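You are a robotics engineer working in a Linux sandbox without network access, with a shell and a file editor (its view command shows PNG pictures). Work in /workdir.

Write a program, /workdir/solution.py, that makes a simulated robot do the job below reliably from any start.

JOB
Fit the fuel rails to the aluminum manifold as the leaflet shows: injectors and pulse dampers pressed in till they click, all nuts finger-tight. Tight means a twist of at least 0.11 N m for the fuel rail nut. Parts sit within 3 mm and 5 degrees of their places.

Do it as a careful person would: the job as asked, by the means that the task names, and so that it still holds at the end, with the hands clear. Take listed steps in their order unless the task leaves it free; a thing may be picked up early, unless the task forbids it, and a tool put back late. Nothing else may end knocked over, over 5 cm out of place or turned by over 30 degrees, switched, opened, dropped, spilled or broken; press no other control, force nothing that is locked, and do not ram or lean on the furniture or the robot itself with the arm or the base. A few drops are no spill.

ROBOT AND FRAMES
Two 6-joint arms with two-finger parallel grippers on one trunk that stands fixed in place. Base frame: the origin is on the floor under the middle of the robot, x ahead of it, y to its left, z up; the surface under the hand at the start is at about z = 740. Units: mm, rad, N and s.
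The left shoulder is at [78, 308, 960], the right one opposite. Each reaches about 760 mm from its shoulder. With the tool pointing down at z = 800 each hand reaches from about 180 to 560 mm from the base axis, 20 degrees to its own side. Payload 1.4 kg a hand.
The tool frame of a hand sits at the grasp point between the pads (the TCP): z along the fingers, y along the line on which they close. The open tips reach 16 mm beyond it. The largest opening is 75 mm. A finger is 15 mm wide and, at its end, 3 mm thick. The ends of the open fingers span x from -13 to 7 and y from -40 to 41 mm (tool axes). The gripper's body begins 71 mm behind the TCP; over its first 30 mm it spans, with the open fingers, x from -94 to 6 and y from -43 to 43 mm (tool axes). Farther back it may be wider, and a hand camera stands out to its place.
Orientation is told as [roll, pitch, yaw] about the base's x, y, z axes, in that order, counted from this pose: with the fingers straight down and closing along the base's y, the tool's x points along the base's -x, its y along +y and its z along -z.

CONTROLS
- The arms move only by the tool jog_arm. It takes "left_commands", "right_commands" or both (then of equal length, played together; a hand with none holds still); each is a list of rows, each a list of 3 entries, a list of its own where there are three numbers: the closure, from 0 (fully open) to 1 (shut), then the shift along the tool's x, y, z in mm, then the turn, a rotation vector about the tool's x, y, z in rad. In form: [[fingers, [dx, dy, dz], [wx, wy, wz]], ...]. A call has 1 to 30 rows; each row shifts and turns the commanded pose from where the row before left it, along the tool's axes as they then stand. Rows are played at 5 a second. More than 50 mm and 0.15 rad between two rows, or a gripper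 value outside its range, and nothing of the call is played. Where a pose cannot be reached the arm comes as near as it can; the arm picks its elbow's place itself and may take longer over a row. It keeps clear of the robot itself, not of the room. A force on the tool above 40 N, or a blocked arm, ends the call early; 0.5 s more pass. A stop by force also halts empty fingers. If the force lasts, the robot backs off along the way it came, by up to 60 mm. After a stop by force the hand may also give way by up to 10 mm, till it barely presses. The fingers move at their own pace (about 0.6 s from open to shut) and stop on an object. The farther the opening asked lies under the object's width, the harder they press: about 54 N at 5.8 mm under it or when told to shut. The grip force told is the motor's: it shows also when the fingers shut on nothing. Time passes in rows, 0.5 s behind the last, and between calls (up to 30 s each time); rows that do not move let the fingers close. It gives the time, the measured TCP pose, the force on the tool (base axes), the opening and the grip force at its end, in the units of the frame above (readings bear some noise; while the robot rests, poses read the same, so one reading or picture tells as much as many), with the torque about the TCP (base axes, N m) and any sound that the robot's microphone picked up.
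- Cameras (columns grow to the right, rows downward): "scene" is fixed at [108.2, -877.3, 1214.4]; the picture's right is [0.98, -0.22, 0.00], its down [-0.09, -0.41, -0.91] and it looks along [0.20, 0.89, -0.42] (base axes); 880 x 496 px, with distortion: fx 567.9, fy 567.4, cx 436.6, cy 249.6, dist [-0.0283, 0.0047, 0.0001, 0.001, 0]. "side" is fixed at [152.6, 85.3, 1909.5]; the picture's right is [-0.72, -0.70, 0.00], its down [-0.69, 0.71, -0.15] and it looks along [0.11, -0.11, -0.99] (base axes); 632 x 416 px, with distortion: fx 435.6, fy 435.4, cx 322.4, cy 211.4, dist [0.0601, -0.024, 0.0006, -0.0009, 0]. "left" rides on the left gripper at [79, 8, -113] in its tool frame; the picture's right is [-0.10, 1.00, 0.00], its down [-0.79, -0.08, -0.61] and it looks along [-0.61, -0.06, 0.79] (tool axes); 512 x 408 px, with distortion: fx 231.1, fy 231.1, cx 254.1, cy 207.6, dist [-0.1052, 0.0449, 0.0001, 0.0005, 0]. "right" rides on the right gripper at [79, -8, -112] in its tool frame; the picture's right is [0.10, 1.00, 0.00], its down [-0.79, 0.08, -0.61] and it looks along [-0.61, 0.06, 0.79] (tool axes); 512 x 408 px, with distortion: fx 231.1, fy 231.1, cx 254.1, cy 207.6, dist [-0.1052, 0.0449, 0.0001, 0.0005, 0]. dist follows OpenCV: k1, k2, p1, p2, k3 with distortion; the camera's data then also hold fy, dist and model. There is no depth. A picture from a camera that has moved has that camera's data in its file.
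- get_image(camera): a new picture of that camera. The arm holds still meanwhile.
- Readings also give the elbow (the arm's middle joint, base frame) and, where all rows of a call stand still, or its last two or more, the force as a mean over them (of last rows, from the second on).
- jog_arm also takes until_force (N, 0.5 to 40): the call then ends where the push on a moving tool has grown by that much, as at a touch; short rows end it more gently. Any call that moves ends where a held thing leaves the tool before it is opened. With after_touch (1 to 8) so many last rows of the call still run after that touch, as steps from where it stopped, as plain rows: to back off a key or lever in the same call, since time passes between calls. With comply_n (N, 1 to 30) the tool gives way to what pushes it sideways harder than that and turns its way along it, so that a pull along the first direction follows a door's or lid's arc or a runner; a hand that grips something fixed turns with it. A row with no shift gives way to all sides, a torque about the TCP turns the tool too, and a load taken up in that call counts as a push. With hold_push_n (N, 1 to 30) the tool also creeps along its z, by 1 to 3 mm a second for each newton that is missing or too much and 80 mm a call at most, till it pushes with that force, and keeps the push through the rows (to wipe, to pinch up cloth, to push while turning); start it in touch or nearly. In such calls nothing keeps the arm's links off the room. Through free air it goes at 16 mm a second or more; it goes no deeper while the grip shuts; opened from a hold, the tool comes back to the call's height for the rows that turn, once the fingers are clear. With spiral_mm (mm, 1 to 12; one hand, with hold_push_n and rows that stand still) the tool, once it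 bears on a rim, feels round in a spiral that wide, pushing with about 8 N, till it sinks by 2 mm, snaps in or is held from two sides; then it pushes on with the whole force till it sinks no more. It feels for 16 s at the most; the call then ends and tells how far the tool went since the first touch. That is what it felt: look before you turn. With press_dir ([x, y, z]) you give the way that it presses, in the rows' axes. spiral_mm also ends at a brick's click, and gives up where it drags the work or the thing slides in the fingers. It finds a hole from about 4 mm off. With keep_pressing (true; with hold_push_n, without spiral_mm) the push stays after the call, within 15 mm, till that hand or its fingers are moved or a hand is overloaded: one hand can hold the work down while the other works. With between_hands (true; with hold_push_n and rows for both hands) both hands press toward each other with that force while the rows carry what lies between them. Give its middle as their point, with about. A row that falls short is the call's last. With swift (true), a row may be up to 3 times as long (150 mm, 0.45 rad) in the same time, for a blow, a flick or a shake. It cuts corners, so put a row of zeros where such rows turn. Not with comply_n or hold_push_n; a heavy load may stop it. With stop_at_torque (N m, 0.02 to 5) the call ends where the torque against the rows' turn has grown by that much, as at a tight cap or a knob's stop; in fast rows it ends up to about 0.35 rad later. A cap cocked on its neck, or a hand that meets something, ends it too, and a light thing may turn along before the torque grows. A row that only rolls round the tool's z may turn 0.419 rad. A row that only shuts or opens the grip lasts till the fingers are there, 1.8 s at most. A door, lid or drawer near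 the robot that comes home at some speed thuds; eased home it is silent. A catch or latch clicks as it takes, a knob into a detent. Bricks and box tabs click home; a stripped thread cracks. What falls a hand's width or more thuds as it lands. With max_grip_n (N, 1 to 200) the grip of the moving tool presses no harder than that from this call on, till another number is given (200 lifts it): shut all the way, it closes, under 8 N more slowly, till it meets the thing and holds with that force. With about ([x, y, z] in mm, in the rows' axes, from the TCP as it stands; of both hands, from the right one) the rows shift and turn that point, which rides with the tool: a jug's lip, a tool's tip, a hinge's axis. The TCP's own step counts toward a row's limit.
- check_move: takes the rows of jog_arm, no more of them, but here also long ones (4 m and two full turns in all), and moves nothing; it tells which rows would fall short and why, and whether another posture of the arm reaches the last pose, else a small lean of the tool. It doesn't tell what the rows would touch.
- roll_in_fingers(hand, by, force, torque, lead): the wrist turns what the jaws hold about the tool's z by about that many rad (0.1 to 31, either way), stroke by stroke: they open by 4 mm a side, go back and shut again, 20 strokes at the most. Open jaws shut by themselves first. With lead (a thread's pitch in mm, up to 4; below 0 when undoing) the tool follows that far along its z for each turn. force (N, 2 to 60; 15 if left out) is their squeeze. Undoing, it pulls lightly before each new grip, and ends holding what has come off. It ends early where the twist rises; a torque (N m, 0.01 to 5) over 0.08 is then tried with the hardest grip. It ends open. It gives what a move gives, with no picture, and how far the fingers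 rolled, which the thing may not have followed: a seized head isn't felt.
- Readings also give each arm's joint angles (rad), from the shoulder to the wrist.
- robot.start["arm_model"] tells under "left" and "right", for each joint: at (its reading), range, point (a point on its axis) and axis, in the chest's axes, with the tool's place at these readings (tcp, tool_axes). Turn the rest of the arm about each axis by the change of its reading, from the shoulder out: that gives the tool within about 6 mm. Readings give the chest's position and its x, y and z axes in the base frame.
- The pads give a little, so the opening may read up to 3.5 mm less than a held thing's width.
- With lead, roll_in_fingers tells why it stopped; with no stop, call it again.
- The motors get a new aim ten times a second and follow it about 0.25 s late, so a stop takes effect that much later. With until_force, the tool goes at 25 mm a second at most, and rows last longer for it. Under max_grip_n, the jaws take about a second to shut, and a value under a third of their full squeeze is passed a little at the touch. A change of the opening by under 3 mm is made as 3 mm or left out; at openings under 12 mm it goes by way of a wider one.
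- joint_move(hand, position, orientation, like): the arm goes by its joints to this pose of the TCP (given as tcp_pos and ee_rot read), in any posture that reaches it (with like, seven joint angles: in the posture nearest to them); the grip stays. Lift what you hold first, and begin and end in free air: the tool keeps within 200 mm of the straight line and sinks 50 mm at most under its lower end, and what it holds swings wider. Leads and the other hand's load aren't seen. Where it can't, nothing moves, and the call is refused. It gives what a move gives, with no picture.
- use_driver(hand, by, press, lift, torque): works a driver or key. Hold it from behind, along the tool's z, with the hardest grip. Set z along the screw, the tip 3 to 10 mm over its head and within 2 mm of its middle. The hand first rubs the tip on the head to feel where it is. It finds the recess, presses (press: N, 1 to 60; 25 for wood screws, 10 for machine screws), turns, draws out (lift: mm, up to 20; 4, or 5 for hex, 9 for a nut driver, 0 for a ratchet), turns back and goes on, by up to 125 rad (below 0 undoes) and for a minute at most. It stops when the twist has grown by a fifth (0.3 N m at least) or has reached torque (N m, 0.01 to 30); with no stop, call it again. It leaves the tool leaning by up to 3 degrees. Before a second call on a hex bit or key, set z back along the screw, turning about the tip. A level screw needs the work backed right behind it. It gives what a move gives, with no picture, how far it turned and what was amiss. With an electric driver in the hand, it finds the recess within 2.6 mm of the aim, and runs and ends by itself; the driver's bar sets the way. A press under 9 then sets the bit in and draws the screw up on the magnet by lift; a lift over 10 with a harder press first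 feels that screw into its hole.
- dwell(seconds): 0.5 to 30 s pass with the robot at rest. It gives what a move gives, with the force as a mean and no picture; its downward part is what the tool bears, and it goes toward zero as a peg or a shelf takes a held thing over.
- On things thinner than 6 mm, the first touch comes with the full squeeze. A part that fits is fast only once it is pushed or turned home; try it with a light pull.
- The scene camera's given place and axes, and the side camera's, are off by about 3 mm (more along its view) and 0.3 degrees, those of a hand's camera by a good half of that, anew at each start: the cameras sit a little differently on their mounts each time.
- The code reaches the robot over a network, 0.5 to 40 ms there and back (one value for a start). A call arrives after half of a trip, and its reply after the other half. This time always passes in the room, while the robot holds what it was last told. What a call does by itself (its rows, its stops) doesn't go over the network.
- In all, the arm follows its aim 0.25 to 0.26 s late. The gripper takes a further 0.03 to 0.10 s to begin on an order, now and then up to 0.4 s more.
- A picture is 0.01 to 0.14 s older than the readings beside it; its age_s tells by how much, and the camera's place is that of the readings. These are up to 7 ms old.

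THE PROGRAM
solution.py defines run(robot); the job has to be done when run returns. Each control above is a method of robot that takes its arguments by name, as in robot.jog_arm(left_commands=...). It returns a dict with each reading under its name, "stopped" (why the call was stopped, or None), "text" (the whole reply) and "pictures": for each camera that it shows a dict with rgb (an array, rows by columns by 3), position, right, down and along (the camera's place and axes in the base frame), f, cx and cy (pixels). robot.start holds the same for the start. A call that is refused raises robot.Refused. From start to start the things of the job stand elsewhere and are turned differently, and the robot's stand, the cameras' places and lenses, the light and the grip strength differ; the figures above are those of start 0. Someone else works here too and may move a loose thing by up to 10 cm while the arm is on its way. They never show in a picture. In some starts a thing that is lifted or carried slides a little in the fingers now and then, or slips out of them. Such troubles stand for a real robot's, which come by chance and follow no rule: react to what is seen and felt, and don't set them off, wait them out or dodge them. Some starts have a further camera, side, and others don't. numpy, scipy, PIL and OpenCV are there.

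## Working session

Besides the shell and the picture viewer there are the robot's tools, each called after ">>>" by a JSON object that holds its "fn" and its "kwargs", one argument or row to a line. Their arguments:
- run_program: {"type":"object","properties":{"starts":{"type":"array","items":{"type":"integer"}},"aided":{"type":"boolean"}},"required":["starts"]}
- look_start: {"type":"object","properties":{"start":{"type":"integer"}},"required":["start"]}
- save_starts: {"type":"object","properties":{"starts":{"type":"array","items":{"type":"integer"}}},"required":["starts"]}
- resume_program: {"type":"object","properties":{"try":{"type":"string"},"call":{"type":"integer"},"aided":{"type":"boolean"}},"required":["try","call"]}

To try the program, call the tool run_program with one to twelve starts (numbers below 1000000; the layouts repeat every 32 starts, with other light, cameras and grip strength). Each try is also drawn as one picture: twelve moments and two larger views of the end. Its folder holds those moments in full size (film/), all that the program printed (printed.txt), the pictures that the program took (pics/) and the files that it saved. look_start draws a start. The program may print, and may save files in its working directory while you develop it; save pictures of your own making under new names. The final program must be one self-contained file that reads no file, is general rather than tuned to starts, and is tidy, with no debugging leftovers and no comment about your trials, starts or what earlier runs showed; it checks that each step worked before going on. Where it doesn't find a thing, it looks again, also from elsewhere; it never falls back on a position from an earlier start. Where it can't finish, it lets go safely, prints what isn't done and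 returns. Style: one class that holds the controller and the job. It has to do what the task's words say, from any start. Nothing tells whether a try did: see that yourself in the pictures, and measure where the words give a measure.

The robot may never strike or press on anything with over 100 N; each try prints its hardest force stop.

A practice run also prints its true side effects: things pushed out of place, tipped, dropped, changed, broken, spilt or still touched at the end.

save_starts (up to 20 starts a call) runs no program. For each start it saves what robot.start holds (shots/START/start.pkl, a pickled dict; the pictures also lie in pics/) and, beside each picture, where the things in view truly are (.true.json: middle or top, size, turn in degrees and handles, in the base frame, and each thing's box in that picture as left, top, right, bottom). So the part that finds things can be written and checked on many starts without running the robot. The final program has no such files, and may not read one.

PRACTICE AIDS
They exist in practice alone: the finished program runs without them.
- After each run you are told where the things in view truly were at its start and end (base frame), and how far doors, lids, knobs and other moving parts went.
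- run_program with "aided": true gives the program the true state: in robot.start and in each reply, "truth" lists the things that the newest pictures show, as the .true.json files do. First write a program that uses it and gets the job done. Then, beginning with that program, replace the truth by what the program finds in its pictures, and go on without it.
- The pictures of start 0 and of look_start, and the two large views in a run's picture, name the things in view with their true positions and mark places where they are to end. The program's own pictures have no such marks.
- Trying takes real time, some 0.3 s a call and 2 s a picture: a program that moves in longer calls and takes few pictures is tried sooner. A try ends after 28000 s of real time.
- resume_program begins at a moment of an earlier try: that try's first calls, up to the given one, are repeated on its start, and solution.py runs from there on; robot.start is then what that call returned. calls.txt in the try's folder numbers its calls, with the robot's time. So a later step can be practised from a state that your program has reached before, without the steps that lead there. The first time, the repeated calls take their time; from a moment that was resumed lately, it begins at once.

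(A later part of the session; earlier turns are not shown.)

```bash
cd /workdir; ls; wc -l src/*.py; cat src/a_geometry.py
```

```text
__pycache__
ba0.py
brass.pkl
build.py
cal1.py
cal2.py
cal3.py
cal4.py
cal5.py
cal7.pkl
cal7b.pkl
core.py
dev.py
e1.py
e2.py
e3.py
e4.py
e5.py
ed.py
exp.py
fake.py
final.py
grip0.py
gripP.pkl
groups.pkl
kin0.py
lg.sh
lib.py
m.py
make_final.py
man0.py
man1.py
man2.py
man32.pkl
manP.pkl
man_poses.pkl
mm.py
partP.pkl
parts0.py
pcal.py
pics
pk.py
pposes.pkl
runs
seg.sh
shots
solution.py
spy.py
src
src_ctx5
src_ctx6
src_ctx8
start0
stub.py
t1.py
t10.py
t11.py
t12.py
t13.py
t14.py
t15.py
t16.py
t17.py
t18.py
t2.py
t3.py
t4.py
t5.py
t6.py
t7.py
t8.py
t9.py
tab.py
tilt.pkl
top.txt
truth.pkl
v
vw.py
   197 src/a_geometry.py
   199 src/b_arm.py
   173 src/c_vision.py
   202 src/d_parts.py
   244 src/e_finder.py
   181 src/f_plan.py
   591 src/g_job.py
   625 src/h_hand.py
    27 src/z_dev.py
  2439 total
"""Fits the fuel rails to the manifold in the order of the leaflet."""
import itertools
from types import SimpleNamespace as Record

import cv2
import numpy as np
from scipy.sparse.csgraph import dijkstra
from scipy.spatial import ConvexHull
from scipy.spatial.transform import Rotation

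# ---------------------------------------------------------------------------
# Rigid motions: poses are 4 x 4 matrices, in mm and rad
# ---------------------------------------------------------------------------

X, Y, Z = np.eye(3)


def unit(v):
    v = np.asarray(v, float)
    return v / np.maximum(np.linalg.norm(v, axis=-1, keepdims=True), 1e-12)


def pose(axes=np.eye(3), at=(0, 0, 0)):
    T = np.eye(4)
    T[:3, :3], T[:3, 3] = axes, at
    return T


def shift(*at):
    return pose(at=at if len(at) == 3 else at[0])


def turn(vector, about=(0, 0, 0)):
    """The rotation by a rotation vector about a point."""
    R = cv2.Rodrigues(np.asarray(vector, float))[0]
    return pose(R, about - R @ about)


def turn_of(T):
    return Rotation.from_matrix(T[:3, :3]).as_rotvec()


def inverse(T):
    return pose(T[:3, :3].T, -T[:3, :3].T @ T[:3, 3])


def apply(T, points):
    return np.asarray(points, float) @ T[:3, :3].T + T[:3, 3]


def apply_all(poses, points):
    """The points under each of an array of poses."""
    return points @ np.swapaxes(poses[..., :3, :3], -1, -2) + poses[..., None, :3, 3]


def nudged(T, step):
    """T shifted by step[:3] and turned about its origin by step[3:], in outer axes."""
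    return shift(step[:3]) @ turn(step[3:], T[:3, 3]) @ T


def difference(A, B):
    """The step that nudges B onto A."""
    return np.r_[A[:3, 3] - B[:3, 3], turn_of(A @ inverse(B))]


def angle_between(a, b):
    return np.arccos(np.clip(unit(a) @ unit(b), -1, 1))


def swing(a, b, about=(0, 0, 0)):
    """The shortest rotation that takes direction a to direction b."""
    axis = np.cross(a, b)
    if np.linalg.norm(axis) < 1e-9:
        axis = np.cross(a, X if abs(unit(a)[0]) < 0.9 else Y)
    return turn(unit(axis) * angle_between(a, b), about)


def wrap(angle):
    return (angle + np.pi) % (2 * np.pi) - np.pi


def heading(v):
    return np.arctan2(v[1], v[0])


# ---------------------------------------------------------------------------
# Bodies: unions of painted convex solids, used for seeing and for keeping clear
# ---------------------------------------------------------------------------

PAINTS = {
    "wood": (160, 122, 82), "alloy": (120, 120, 124), "hole": (28, 26, 26),
    "black": (42, 40, 42), "teal": (35, 125, 125), "steel": (160, 152, 150),
    "red": (150, 30, 30), "brass": (150, 110, 28), "seal": (110, 45, 30),
    "robot": (48, 46, 46), "paper": (190, 180, 175),
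}
PAINT = {name: index for index, name in enumerate(PAINTS)}


def solid(paint, points):
    """The convex hull of points, with its planes and the edges between them."""
    hull = ConvexHull(np.asarray(points, float))
    _, first, face = np.unique(hull.equations.round(4) + 0.0, axis=0, return_index=True, return_inverse=True)
    edges = {}
    for i, (corners, others) in enumerate(zip(hull.simplices, hull.neighbors)):
        for k, j in enumerate(others):
            if i < j and face[i] != face[j]:
                edges[tuple(np.delete(corners, k))] = hull.equations[[i, j], :3]
    corners = hull.points[hull.vertices]
    middle = (corners.min(0) + corners.max(0)) / 2
    return Record(paint=PAINT[paint], corners=corners, planes=hull.equations[first], middle=middle,
                  radius=np.linalg.norm(corners - middle, axis=1).max(),
                  edges=hull.points[list(edges)], normals=np.array(list(edges.values())))


def lathe(paint, profile, place=np.eye(4), sides=24):
    """A round solid from a convex profile of (height, radius) pairs."""
    a = 2 * np.pi * np.arange(sides) / sides
    return solid(paint, apply(place, np.vstack([np.c_[r * np.cos(a), r * np.sin(a), np.full(sides, z)]
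                                                for z, r in profile])))


def rod(paint, radius, low, high, place=np.eye(4), sides=24):
    return lathe(paint, [(low, radius), (high, radius)], place, sides)


def slab(paint, half_x, half_y, low, high, corner=0.0, place=np.eye(4)):
    """A box whose upright edges are rounded."""
    arc = [(np.cos(a), np.sin(a)) for a in np.linspace(0, np.pi / 2, 5 if corner else 1)]
    return solid(paint, apply(place, [(sx * (half_x - corner + corner * c), sy * (half_y - corner + corner * s), z)
                                      for sx in (-1, 1) for sy in (-1, 1) for c, s in arc for z in (low, high)]))


def body(solids, spacing=2.0):
    """Solids joined, with points spread along their edges."""
    points, tangents, normals, owners, lengths = [], [], [], [], []
    for index, s in enumerate(solids):
        for (a, b), pair in zip(s.edges, s.normals):
            length = np.linalg.norm(b - a)
            count = max(int(length / spacing + 0.7), int(length > 0.6))
            for k in range(count):
                points.append(a + (b - a) * (k + 0.5) / count)
                tangents.append((b - a) / length)
                normals.append(pair)
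                owners.append(index)
                lengths.append(length / count)
    corners = np.vstack([s.corners for s in solids])
    middle = (corners.min(0) + corners.max(0)) / 2
    return Record(solids=solids, points=np.array(points), tangents=np.array(tangents), normals=np.array(normals),
                  owners=np.array(owners), paints=np.array([solids[i].paint for i in owners]), lengths=np.array(lengths),
                  middles=np.array([s.middle for s in solids]), radii=np.array([s.radius for s in solids]),
                  corners=corners, middle=middle, radius=np.linalg.norm(corners - middle, axis=1).max())


def cast(origin, directions, scene):
    """Distance, paint, scene index and surface normal of what each ray meets first; the bare bench is index -1."""
    depth = np.full(len(directions), np.inf)
    paint = np.full(len(directions), PAINT["wood"])
    owner = np.full(len(directions), -1)
    normal = np.tile(Z, (len(directions), 1))
    for index, (shape, T) in enumerate(scene):
        eye = apply(inverse(T), origin)
        rays = directions @ T[:3, :3]
        to_body = shape.middle - eye
        near = np.flatnonzero(to_body @ to_body - np.maximum(rays @ to_body, 0) ** 2 < shape.radius ** 2)
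        if not len(near):
            continue
        to_solids = shape.middles - eye
        crossing = (to_solids ** 2).sum(1) - np.maximum(rays[near] @ to_solids.T, 0) ** 2 < shape.radii ** 2
        for k in np.flatnonzero(crossing.any(0)):
            s, rows = shape.solids[k], near[crossing[:, k]]
            slope = rays[rows] @ s.planes[:, :3].T + 1e-12
            reach = -(s.planes[:, :3] @ eye + s.planes[:, 3]) / slope
            entries = np.where(slope < 0, reach, -np.inf)
            enter, leave = entries.max(1), np.where(slope > 0, reach, np.inf).min(1)
            hit = (enter < leave) & (enter > 0) & (enter < depth[rows])
            rows = rows[hit]
            depth[rows], paint[rows], owner[rows] = enter[hit], s.paint, index
            normal[rows] = s.planes[entries[hit].argmax(1), :3] @ T[:3, :3].T
    return depth, paint, owner, normal


def clearance(points, scene, horizon=40.0):
    """A lower bound of each point's distance from the scene, capped at the horizon."""
    gap = np.full(len(points), horizon)
    for shape, T in scene:
        near = np.flatnonzero(((points - apply(T, shape.middle)) ** 2).sum(1) < (shape.radius + horizon) ** 2)
        if not len(near):
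            continue
        local = apply(inverse(T), points[near])
        apart = (local ** 2).sum(1)[:, None] - 2 * local @ shape.middles.T + (shape.middles ** 2).sum(1)
        close = apart < (shape.radii + horizon) ** 2
        for k in np.flatnonzero(close.any(0)):
            planes, rows = shape.solids[k].planes, close[:, k]
            distance = (local[rows] @ planes[:, :3].T + planes[:, 3]).max(1)
            gap[near[rows]] = np.minimum(gap[near[rows]], distance)
    return gap
```

```bash
cd /workdir; cat src/b_arm.py src/d_parts.py
```

```text
# ---------------------------------------------------------------------------
# The arms: their geometry, the errors of their readings, and the room they take
# ---------------------------------------------------------------------------

SIDES = {"left": 1, "right": -1}
JOINTS = [(2, (0, 0, 0)), (1, (20, 0, 0)), (1, (0, 0, 264)), (1, (245, 0, 60)), (0, (0, 0, -74)), (2, (0, 0, 0))]
FINGERS_DOWN = pose(np.diag([-1.0, 1.0, -1.0]))
FLANGE = shift(-44, 0, -166.3) @ FINGERS_DOWN
LOWEST = np.array([-2.4, -1.2, -1.1, -3.0, -1.5, -2.03])
HIGHEST = np.array([2.4, 2.0, 1.4, -0.06, 1.5, 2.03])
STRAIGHT = 1.33  # how far back the elbow turns till the arm is straight
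MASSES = [(1, 1.2, (0, 0, 132)), (2, 1.0, (122, 0, 30)), (3, 0.45, (0, 0, -44)), (6, 0.9, (-40, 0, -105))]
JOINT_STIFFNESS = np.array([80.0, 80.0, 80.0, 20.0, 10.0, 5.0])
JOINT_DELAY = np.array([0.06, 0.06, 0.06, 0.15, 0.18, 0.2])
DEAD_BAND = np.array([0.0065, 0.0065, 0.007, 0.01, 0.01, 0.01])
WIDEST = 75.0
TRUNK_GUARD = 1.0
BENCH = 740.0

# How far each unknown of an arm may be off: base, joint zeros, sag per N m, play, and the camera's mount.
ARM_SPREAD = np.r_[20, 20, 10, 0.02, 0.02, 0.002, np.full(6, 0.06), 1e-5, 0.001, 0.001, 0.01, 0.01, 1e-5,
                   np.full(6, 0.002), np.full(3, 1.2), np.full(3, 0.003)]
USUAL_ERRORS = np.r_[np.zeros(13), 0.0009, 0.0009, 0.009, 0.009, np.zeros(13)]


def spin(axis, angles):
    """Rotations about one coordinate axis, for any array of angles."""
    T = np.tile(np.eye(4), np.shape(angles) + (1, 1))
    i, j = (axis + 1) % 3, (axis + 2) % 3
    T[..., i, i] = T[..., j, j] = np.cos(angles)
    T[..., j, i] = np.sin(angles)
    T[..., i, j] = -T[..., j, i]
    return T


def shoulder(side):
    return np.array([60.0, 300.0 * side, 960.0])


def frames(side, angles):
    """The frames of the six joints and of the tool, for any array of joint angles."""
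    T, chain = shift(shoulder(side)), []
    for k, (axis, offset) in enumerate(JOINTS):
        T = T @ shift(offset) @ spin(axis, angles[..., k])
        chain.append(T)
    return np.stack(chain + [T @ FLANGE], -3)


def forward(side, angles):
    return frames(side, angles)[..., 6, :, :]


def backward(side, T):
    """The joint angles for any array of tool poses; NaN where out of reach."""
    wrist = T @ inverse(FLANGE)
    x, y, z = np.moveaxis(wrist[..., :3, 3] - shoulder(side), -1, 0)
    pan = np.arctan2(y, x)
    M = spin(2, -pan) @ wrist
    pitch = np.arctan2(M[..., 0, 2], M[..., 2, 2])
    out, up = np.hypot(x, y) - 20 + 74 * np.sin(pitch), z + 74 * np.cos(pitch)
    span = np.hypot(out, up)
    cosine = (264 ** 2 + span ** 2 - 245 ** 2 - 60 ** 2) / (2 * 264 * span)
    lift = np.arctan2(out, up) - np.arccos(np.where(np.abs(cosine) < 1, cosine, np.nan))
    slope = np.arctan2(60, 245) - np.arctan2(up - 264 * np.cos(lift), out - 264 * np.sin(lift))
    return np.stack([pan, lift, slope - lift, pitch - slope, -np.arcsin(np.clip(M[..., 1, 2], -1, 1)),
                     np.arctan2(M[..., 1, 0], M[..., 1, 1])], -1)


def slack(arm, angles):
    """The least distance of any joint from its limits, as read and as it truly stands; negative where out of reach.

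    An offset that folds the wrist in leaves the elbow straighter and the wrist nearer its stop than they read.
    """
    fold = max(arm.errors[9], 0.0)
    true = angles + arm.errors[6:12]
    true[..., 2] -= 0.8 * fold
    true[..., 3] += 0.42 * fold / np.maximum(np.sin(angles[..., 2] + STRAIGHT), 0.1)
    room = np.minimum(np.minimum(angles, true) - LOWEST, HIGHEST - np.maximum(angles, true))
    return np.nan_to_num(room.min(-1), nan=-1.0)


def joint_axes(chain):
    return np.stack([chain[..., k, :3, axis] for k, (axis, _) in enumerate(JOINTS)], -2)


def torques(chain, point, force):
    """The joints' torques, in N m, from a force at a point."""
    return (joint_axes(chain) * np.cross(point[..., None, :] - chain[..., :6, :3, 3], force)).sum(-1) / 1000


def weight_torques(side, angles):
    chain = frames(side, angles)
    return sum(torques(chain, (chain[..., link, :3, :] @ np.r_[place, 1]), -9.81 * mass * Z) * (np.arange(6) <= link)
               for link, mass, place in MASSES)


def joint_lag(arm, angles, ways, load=0.0):
    """How far the joints trail their commands as they move in these ways, with further torques to bear."""
    weight = weight_torques(arm.side, angles)
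    friction = arm.friction + 0.16 * np.abs(weight - load) / JOINT_STIFFNESS
    return arm.droop + (load - 0.03 * weight) / JOINT_STIFFNESS + ways * friction


def true_base(arm, errors):
    return shift(errors[:3]) @ turn(errors[3:6], shoulder(arm.side))


def true_frames(arm, angles, pull=0.0, errors=None):
    """Where the arm truly is at these readings; pull is each motor's way of pulling, from -1 to 1."""
    errors = arm.errors if errors is None else errors
    bend = errors[6:12] + errors[12:18] * weight_torques(arm.side, angles) + errors[18:24] * pull
    return true_base(arm, errors) @ frames(arm.side, angles + bend)


def true_mount(arm, errors=None):
    return nudged(arm.mount, (arm.errors if errors is None else errors)[24:])


def readings_for(arm, T, sag=True):
    """The readings at which the tool truly has these poses."""
    angles = backward(arm.side, inverse(true_base(arm, arm.errors)) @ T) - arm.errors[6:12]
    return angles - arm.errors[12:18] * weight_torques(arm.side, angles) if sag else angles


def usual_mount(side):
    right, along = unit([-0.0975 * side, 0.9952, 0]), unit([-0.6091, -0.0597 * side, 0.7909])
    down = unit(np.cross(along, right))
    return pose(np.array([right, down, np.cross(right, down)]).T, (78.96, 7.67 * side, -112.27))


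def tool_at(point, yaw=0.0, lean=0.0, roll=0.0):
    """A tool pose that leans its fingers out along a heading and is rolled about them."""
    return shift(point) @ spin(2, yaw) @ spin(1, -np.asarray(lean)) @ spin(2, roll) @ FINGERS_DOWN


# A finger's sections from its tip back: z, front x, back x and thickness, in the tool's axes.
FINGER = np.array([(14.7, 6.6, -5.0, 2.8), (-4, 7.1, -20.0, 5.3), (-22, 7.7, -31.6, 10.2),
                   (-44, 8.3, -52.0, 18.9), (-58, 8.7, -76.0, 21.0), (-71, 9.1, -90.0, 20.0)])
PALM = body([slab("robot", 51, 43, -92, -68, place=shift(-39, 0, 0)), rod("robot", 29, -200, -90, shift(-44, 0, 0))], 8)
FINGER_SHAPES = [body([solid("robot", [(x, side * y, z) for z, *xs, thick in pair for x in xs for y in (0, thick)])
                       for pair in zip(FINGER, FINGER[1:])]) for side in (-1, 1)]


def hand_scene(T, opening):
    return [(PALM, T)] + [(shape, T @ shift(0, side * opening / 2, 0)) for side, shape in zip((-1, 1), FINGER_SHAPES)]


def finger_balls():
    """Balls (x, y, z, radius) that fill the finger on the +y side, from its face outward."""
    balls = []
    for z in (13.3, 9, 4, -2, -9, -17, -27, -39, -52, -64):
        front, back, thick = (np.interp(-z, -FINGER[:, 0], FINGER[:, k]) for k in (1, 2, 3))
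        count = int((front - back - thick) / (thick + 1.5)) + 2
        balls += [(x, thick / 2, z, thick / 2) for x in np.linspace(back + 0.6 * thick, front - thick / 2, count)]
    return np.array(balls + [(x, 1.5, 14.6, 1.5) for x in (-5, 5)] + [(-84, 10, -63, 11)])


FINGER_BALLS = finger_balls()
HAND_BALLS = np.vstack([FINGER_BALLS * [1, -1, 1, 1], FINGER_BALLS,
                        [(x, y, -80, 15) for x in np.linspace(-79, 0, 4) for y in np.linspace(-31, 31, 4)],
                        [(-44, 0, z, 33) for z in (-110, -140, -170)],
                        [(x, x / 10, -128 + x / 9, 10) for x in (0, 20, 40, 60)], [(83, 8, -119, 20)]])
BALL_TRAVEL = np.sign(HAND_BALLS[:, 1]) * (np.arange(len(HAND_BALLS)) < 2 * len(FINGER_BALLS)) / 2
LINK_BALLS = [(1, (0, 0, z), 45) for z in (150, 210, 264)] + [
    (2, (x, 0, 60), 40) for x in (20, 75, 130, 185, 245)] + [(3, (0, 0, -40), 42), (3, (0, 0, -74), 42)]
LINK_SHAPES = [(1, body([rod("robot", 45, -30, 300, sides=8)], 99)),
               (2, body([rod("robot", 42, -30, 285, shift(0, 0, 55) @ turn(Y * np.pi / 2), 8)], 99)),
               (3, body([rod("robot", 45, -110, 30, sides=8)], 99)),
               (6, body([slab("robot", 52, 20, -145, -98, place=shift(52, 0, 0))], 99))]
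TRUNK = body([slab("robot", 121, 432, 794, 857, place=shift(42, 0, 0)), rod("robot", 40, 857, 1900, shift(-53, 0, 0), 8),
              *[rod("robot", 48, 857, 990, shift(60, y, 0), 12) for y in (-300, 300)]], 99)


def arm_balls(side, chain, opening, load=np.zeros((0, 4))):
    """Centres and radii of the balls of an arm and its load, for any array of postures.

    The radii hold a margin that grows with the distance from the fingertips.
    """
    hand = (HAND_BALLS[:, :3] + np.multiply.outer(np.multiply.outer(opening, BALL_TRAVEL), Y)) * [1, side, 1]
    axes, origin = np.swapaxes(chain[..., 6, :3, :3], -1, -2), chain[..., 6, None, :3, 3]
    centres = [hand @ axes + origin, load[:, :3] @ axes + origin]
    centres += [(chain[..., link, :3, :] @ np.r_[place, 1])[..., None, :] for link, place, _ in LINK_BALLS]
    margin = 0.045 * np.maximum(np.linalg.norm(HAND_BALLS[:, :3], axis=1) - 15, 0)
    return np.concatenate(centres, -2), np.r_[HAND_BALLS[:, 3] + margin, load[:, 3], [r for _, _, r in LINK_BALLS]]


def room_for(arm, angles, scene, opening, load=np.zeros((0, 4)), horizon=30.0):
    """The least clearance of an arm from a scene, from the bench and from the trunk, in each of these postures."""
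    centres, radii = arm_balls(arm.side, true_frames(arm, angles), opening, load)
    gaps = centres[..., 2] - BENCH - radii
    for group in (radii < 12, radii >= 12):
        points = centres[..., group, :]
        gap = clearance(points.reshape(-1, 3), scene, horizon + radii[group].max()).reshape(points.shape[:-1])
        gaps[..., group] = np.minimum(gaps[..., group], gap - radii[group])
    told = arm_balls(arm.side, frames(arm.side, angles), opening, load)[0]
    guard = clearance(told.reshape(-1, 3), [(TRUNK, np.eye(4))], 90).reshape(gaps.shape) - radii - TRUNK_GUARD
    return np.minimum(np.minimum(gaps, guard).min(-1), horizon)


# ---------------------------------------------------------------------------
# The things of the job, each with its z axis up as it is fitted and its origin at its foot
# ---------------------------------------------------------------------------

PLATE_FOOT, PLATE_TOP, BOSS_TOP, PORT_TOP, POST_TOP, STUD_TOP = 1.8, 9.8, 31.4, 55.7, 62.0, 110.9
BORES = [(x, y) for x in (66, -66) for y in (-90, 0, 90)]
STUDS = [(x, y) for x in (90, -90) for y in (-45, 45)]
ALONG_X = turn(Y * np.pi / 2)


def mark(radius, height, x=0.0, y=0.0):
    """The dark mouth of a round hole."""
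    return rod("hole", radius, height - 0.1, height + 0.05, shift(x, y, 0))


def manifold_shape():
    solids = [slab("alloy", 84, 146, PLATE_FOOT, PLATE_TOP, 14), slab("alloy", 42, 128, PORT_TOP - 7, PORT_TOP, 14)]
    for x, y in BORES:
        port = shift(20 * np.sign(x), y, 0)
        solids += [slab("alloy", 18.5, 32, PLATE_TOP, PORT_TOP - 7, 10, port),
                   slab("hole", 14.7, 27.8, PORT_TOP - 0.1, PORT_TOP + 0.05, 9.6, port),
                   rod("alloy", 12.8, PLATE_TOP, BOSS_TOP, shift(x, y, 0)), mark(7.3, BOSS_TOP, x, y)]
    for x, y in STUDS:
        at = shift(x, y, 0)
        solids += [rod("alloy", 15, PLATE_FOOT, PLATE_TOP, at), lathe("alloy", [(PLATE_TOP, 12), (21.8, 8.9)], at),
                   rod("alloy", 8.9, PLATE_TOP, POST_TOP, at), rod("black", 3.4, POST_TOP, STUD_TOP - 13.7, at),
                   lathe("black", [(STUD_TOP - 13.7, 3.72), (STUD_TOP - 1.5, 3.72), (STUD_TOP, 2.2)], at),
                   mark(4.13, PLATE_TOP, 66 * np.sign(x), 132 * np.sign(y))]
    return body(solids, 3)


MANIFOLD = manifold_shape()
LEAFLET_LEAN = 0.53
LEAFLET = body([slab("paper", 0.5, 210, 0, 297, place=shift(0, 0, 9) @ turn(LEAFLET_LEAN * Y))], 6)


def wedge(half_width):
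    """The room that the leaflet and its stand take, from the foot of its face back."""
    return body([solid("paper", [(x, y, z) for y in (-half_width, half_width)
                                 for x, z in ((-6, 0), (148, 268), (170, 268), (170, 0))])], 999)


def injector_shape():
    plug = [(x, y, z) for x in (6, 20.7) for y in (-6.1, 6.1) for z in (37, 48.6)]
    return body([lathe("black", [(0, 3.7), (3.2, 5.8), (14.4, 5.8)]),
                 lathe("seal", [(6.4, 5.8), (7.2, 6.9), (9.1, 6.9), (9.9, 5.8)]),
                 rod("steel", 9.3, 14.4, 17.2), rod("steel", 8.2, 17.2, 25.4),
                 lathe("teal", [(25.4, 8.2), (48.5, 8.2), (49.5, 7.2)]), rod("teal", 5.2, 49.5, 56),
                 lathe("black", [(55.9, 6.0), (56.8, 6.9), (58.8, 6.9), (59.7, 6.0)]),
                 lathe("teal", [(59.7, 6.4), (62, 6.4), (64, 4.5)]), solid("teal", plug)], 1.5)


def spacer_shape():
    return body([lathe("black", [(0, 7.1), (0.6, 7.6), (36.4, 7.6), (37, 7.1)]),
                 mark(4.2, 37), rod("hole", 4.2, -0.05, 0.1)], 1.5)


def rail_shape():
    axis = shift(0, 0, 22.7) @ ALONG_X
    solids = [rod("red", 8.25, -107.7, 132.2, axis), rod("red", 8.6, 28, 41.8, shift(118, 0, 0)),
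              rod("steel", 3.0, -128.5, -107.7, axis, 12)]
    solids += [lathe("red", [(0, 9.2), (1.2, 10.1), (14, 10.1), (17, 7)], shift(x, 0, 0)) for x in (-90, 0, 90)]
    for x in (-45, 45):
        eye, root = rod("red", 10.8, 28.3, 30.9, shift(x, -24, 0)), slab("red", 10.8, 1, 28.3, 30.9, 0, shift(x, -2, 0))
        solids += [solid("red", np.vstack([eye.corners, root.corners])), mark(4.4, 30.9, x, -24)]
    return body(solids, 2.5)


def nut_shape(sides=6, radius=7.55):
    return body([lathe("brass", [(0, 8.1), (1.3, 8.1), (3.2, 6.5)]),
                 lathe("brass", [(1, radius), (10, radius), (10.8, radius - 0.8)], sides=sides),
                 mark(3.3, 10.8), rod("hole", 3.3, -0.05, 0.1)], 1.0)


ROUND_NUT = nut_shape(24, 7.1)


def damper_shape():
    return body([lathe("brass", [(0, 3), (1.3, 4.1), (9.9, 4.1)]),
                 lathe("brass", [(9.9, 12.7), (11.2, 15), (17.5, 15.2), (23.9, 14.8), (27, 12.2)])], 1.5)


PLAY = 9.0  # how much wider than the part the fingers usually stand as they come and go


def inside_pad(points):
    """How far inside the outline of a finger's face these points lie, in the tool's axes."""
    x, z = points[..., 0], points[..., 2]
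    return np.minimum.reduce([FINGER[0, 0] - z, FINGER[0, 1] - x, z + 60,
                              0.8 * (x - np.interp(-z, -FINGER[:, 0], FINGER[:, 2]))])


def pinches(shape, tools, give=0.45):
    """Of these tool poses in a part's axes, those that pinch it well: centred on it, with their widths and demerits."""
    found, surface = [], shape.points[shape.paints != PAINT["hole"]]
    for T in tools:
        points = apply(inverse(T), surface)
        depth = inside_pad(points)
        if depth.max() < 2.4 or points[np.abs(points[:, 1]) < 45, 2].min() < -55:
            continue
        faces, contacts = [], []
        for way in (-1, 1):
            out = way * points[:, 1]
            faces.append(out[depth > -1.2].max())
            contacts.append(np.flatnonzero((depth > 0) & (out > faces[-1] - give)))
        if min(map(len, contacts)) < 1:
            continue
        spots = [points[rows][:, ::2] for rows in contacts]
        lengths = [np.hypot(*np.ptp(s, axis=0)) for s in spots]
        hold = min(depth[rows].max() for rows in contacts)
        askew = np.maximum(spots[0].min(0), spots[1].min(0)) - np.minimum(spots[0].max(0), spots[1].max(0))
        if hold > 2.4 and askew.max() < 0.3 and sum(faces) < 66:
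            found.append((T @ shift(0, (faces[1] - faces[0]) / 2, 0), sum(faces),
                          14 / hold ** 2 + 4 / (min(lengths) + 2) + 0.002 * np.hypot(*spots[0].mean(0) - [0, 6]) ** 2))
    tools, widths, demerits = zip(*found) if found else (np.zeros((0, 4, 4)), (), ())
    return Record(tools=np.array(tools), widths=np.array(widths), demerits=np.array(demerits),
                  plays=np.full(len(widths), PLAY))


def grasps_of(shape, lines, leans, give=0.45):
    """The usual grasps. Each line is a frame whose y is a way to close through its origin; the tool leans about it."""
    bites = (-2, 0, 2), (0, 0, 7), (1, 0, 11)
    return pinches(shape, [line @ spin(1, lean) @ FINGERS_DOWN @ shift(np.negative(bite))
                           for line, lean, bite in itertools.product(lines, np.radians(leans), bites)], give)


def kind_of(name, shape, paint, rests, area, lines, leans, balls, twins=(np.eye(4),), pinched=None, give=0.45):
    """A kind of part. Rests are the ways in its own axes that may point up as it lies; twins leave it alike."""
    painted, pinched = body([s for s in shape.solids if s.paint == PAINT[paint]], 99), pinched or shape
    points = np.random.default_rng(0).uniform(painted.corners.min(0), painted.corners.max(0), (6000, 3))
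    depth = clearance(points, [(painted, np.eye(4))])
    return Record(name=name, shape=shape, paint=paint, area=area, round=len(twins) > 1, twins=np.array(twins),
                  rests=unit(np.array(rests)[:, :3]), tolls=np.array(rests)[:, 3], balls=np.array(balls, float),
                  spots=points[(depth < -0.5) & (depth > -2)][:90], pinched=pinched, give=give,
                  grasps=grasps_of(pinched, lines, leans, give))


SPINS = spin(2, np.radians(np.arange(0, 360, 15)))
LEANS = sorted({way * lean for lean in (0, 12, 24, 33, 40, 45, 50, 57, 66, 78, 90) for way in (-1, 1)})
ALL_ROUND = sorted({half + lean for lean in LEANS for half in (0, 180)} - {270})


def part_kinds():
    tube = [shift(x, 0, 22.7) @ spin(0, np.radians(tilt)) @ half for x in (-68, -20, 0, 20, 68)
            for tilt in range(-48, 49, 8) for half in SPINS[::12]]
    return {kind.name: kind for kind in [
        kind_of("injector", injector_shape(), "teal", [(-0.16, 1, -0.02, 0), (-0.16, -1, -0.02, 0)], 550,
                [shift(0, 0, z) @ T for z in (30, 42.8) for T in SPINS], LEANS,
                [(0, 0, z, 8) for z in range(8, 60, 8)] + [(14, 0, 43, 8)]),
        kind_of("spacer", spacer_shape(), "black", [(0, 0, 1, 0), (1, 0, 0, 5)], 300,
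                [shift(0, 0, z) for z in (18.5, 28)], LEANS, [(0, 0, z, 7.6) for z in (7.6, 15, 22, 29.4)],
                [*SPINS, *(turn(np.pi * X, 18.5 * Z) @ SPINS)]),
        kind_of("rail", rail_shape(), "red", [(0, 0, 1, 0)], 3000, tube, (-40, -28, -14, 0, 14, 28, 40),
                [(x, 0, 22.7, 9) for x in range(-122, 130, 13)] + [(x, 0, 10, 10) for x in (-90, 0, 90)]
                + [(x, -26, 29.6, 9) for x in (-45, 45)] + [(118, 0, 34, 9)]),
        kind_of("nut", nut_shape(), "brass", [(0, 0, 1, 0), (0, 0, -1, 0), (1, 0, 0.14, 2)], 150,
                [shift(0, 0, z) for z in (3.5, 7.3, 9.5)], ALL_ROUND, [(0, 0, 5.4, 8)], SPINS, ROUND_NUT, 1.1),
        kind_of("damper", damper_shape(), "brass", [(0, 0, 1, 2), (0, 0, -1, 0), (1, 0, 0, 3)], 600,
                [shift(0, 0, 17.5)], ALL_ROUND, [(0, 0, 17, 15), (0, 0, 4, 4)], SPINS)]}


def turning_grasp(lean):
    """A grasp on a nut's flats from above, with the fingertips just over its flange."""
    T = spin(1, lean) @ FINGERS_DOWN
    rim = apply(T, [(x, 0, z) for z, x in (*FINGER[2::-1, :2], *FINGER[:3, ::2])])
    low = rim[:, 2].argmin()
    level = rim[low, 2] + 5
    sides = [np.interp(level, edge[:, 2], edge[:, 0]) for edge in (rim[low::-1], rim[low:])]
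    return shift(-np.clip(np.mean(sides), rim[low, 0] - 5, rim[low, 0] + 5), 0, 2.4 - rim[low, 2]) @ T


TURNING_GRASPS = [turning_grasp(lean) for lean in np.radians(np.arange(-54, 55, 6))]


def board(half_x, half_y, height, usual, holes):
    """A wooden tray with its holes (x, y, radius), and its usual place beside the manifold."""
    shape = body([slab("wood", half_x, half_y, 0, height, 4), *[mark(r, height, x, y) for x, y, r in holes]], 3)
    return Record(shape=shape, half=np.array([half_x, half_y]), height=height, usual=usual, holes=np.array(holes))


RACK = board(89, 70, 22.4, (-16, 292), [(x, y, 7.6) for x in (-58, 0, 58) for y in (-31, 31)])
TRAY = board(95, 97.5, 16, (-16, -300), [(x, y, 8.7) for x in (62, 7.5) for y in (60.5, 8)]
             + [(x, -54, 5.5) for x in (65.5, 1.5)])
COLLAR = 14.4
ACROSS_PLUG = 28.9
RAIL_FOOT = POST_TOP + 37 - 28.3
TAB_TOP = RAIL_FOOT + 30.9
PITCH = 1.25


def seats():
    """Where each part belongs, in the manifold's axes, how deep that place is, and at what heights it may stand there."""
    rails = [shift(66, 0, RAIL_FOOT) @ spin(2, np.pi / 2), shift(-66, 0, RAIL_FOOT) @ spin(2, -np.pi / 2)]
    places = {"injector": ([shift(x, y, BOSS_TOP - COLLAR) @ spin(2, -np.pi / 2) for x, y in BORES], COLLAR, [2]),
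              "spacer": ([shift(x, y, POST_TOP) for x, y in STUDS], STUD_TOP - POST_TOP, [0, 5, 12, 20, 28, 36]),
              "rail": (rails, 12.0, [0, 4, 8, 12]),
              "nut": ([shift(x, y, TAB_TOP + 8) for x, y in STUDS], STUD_TOP - TAB_TOP - 8, [-8, -5.3, -2.7, 0]),
              "damper": ([T @ shift(118, 0, 41.8 - 9.9) for T in rails], 9.9, [0, 3, 6])}
    return {name: [Record(place=T, depth=depth, heights=heights, part=None, done=False, shunned=[]) for T in poses]
            for name, (poses, depth, heights) in places.items()}
```

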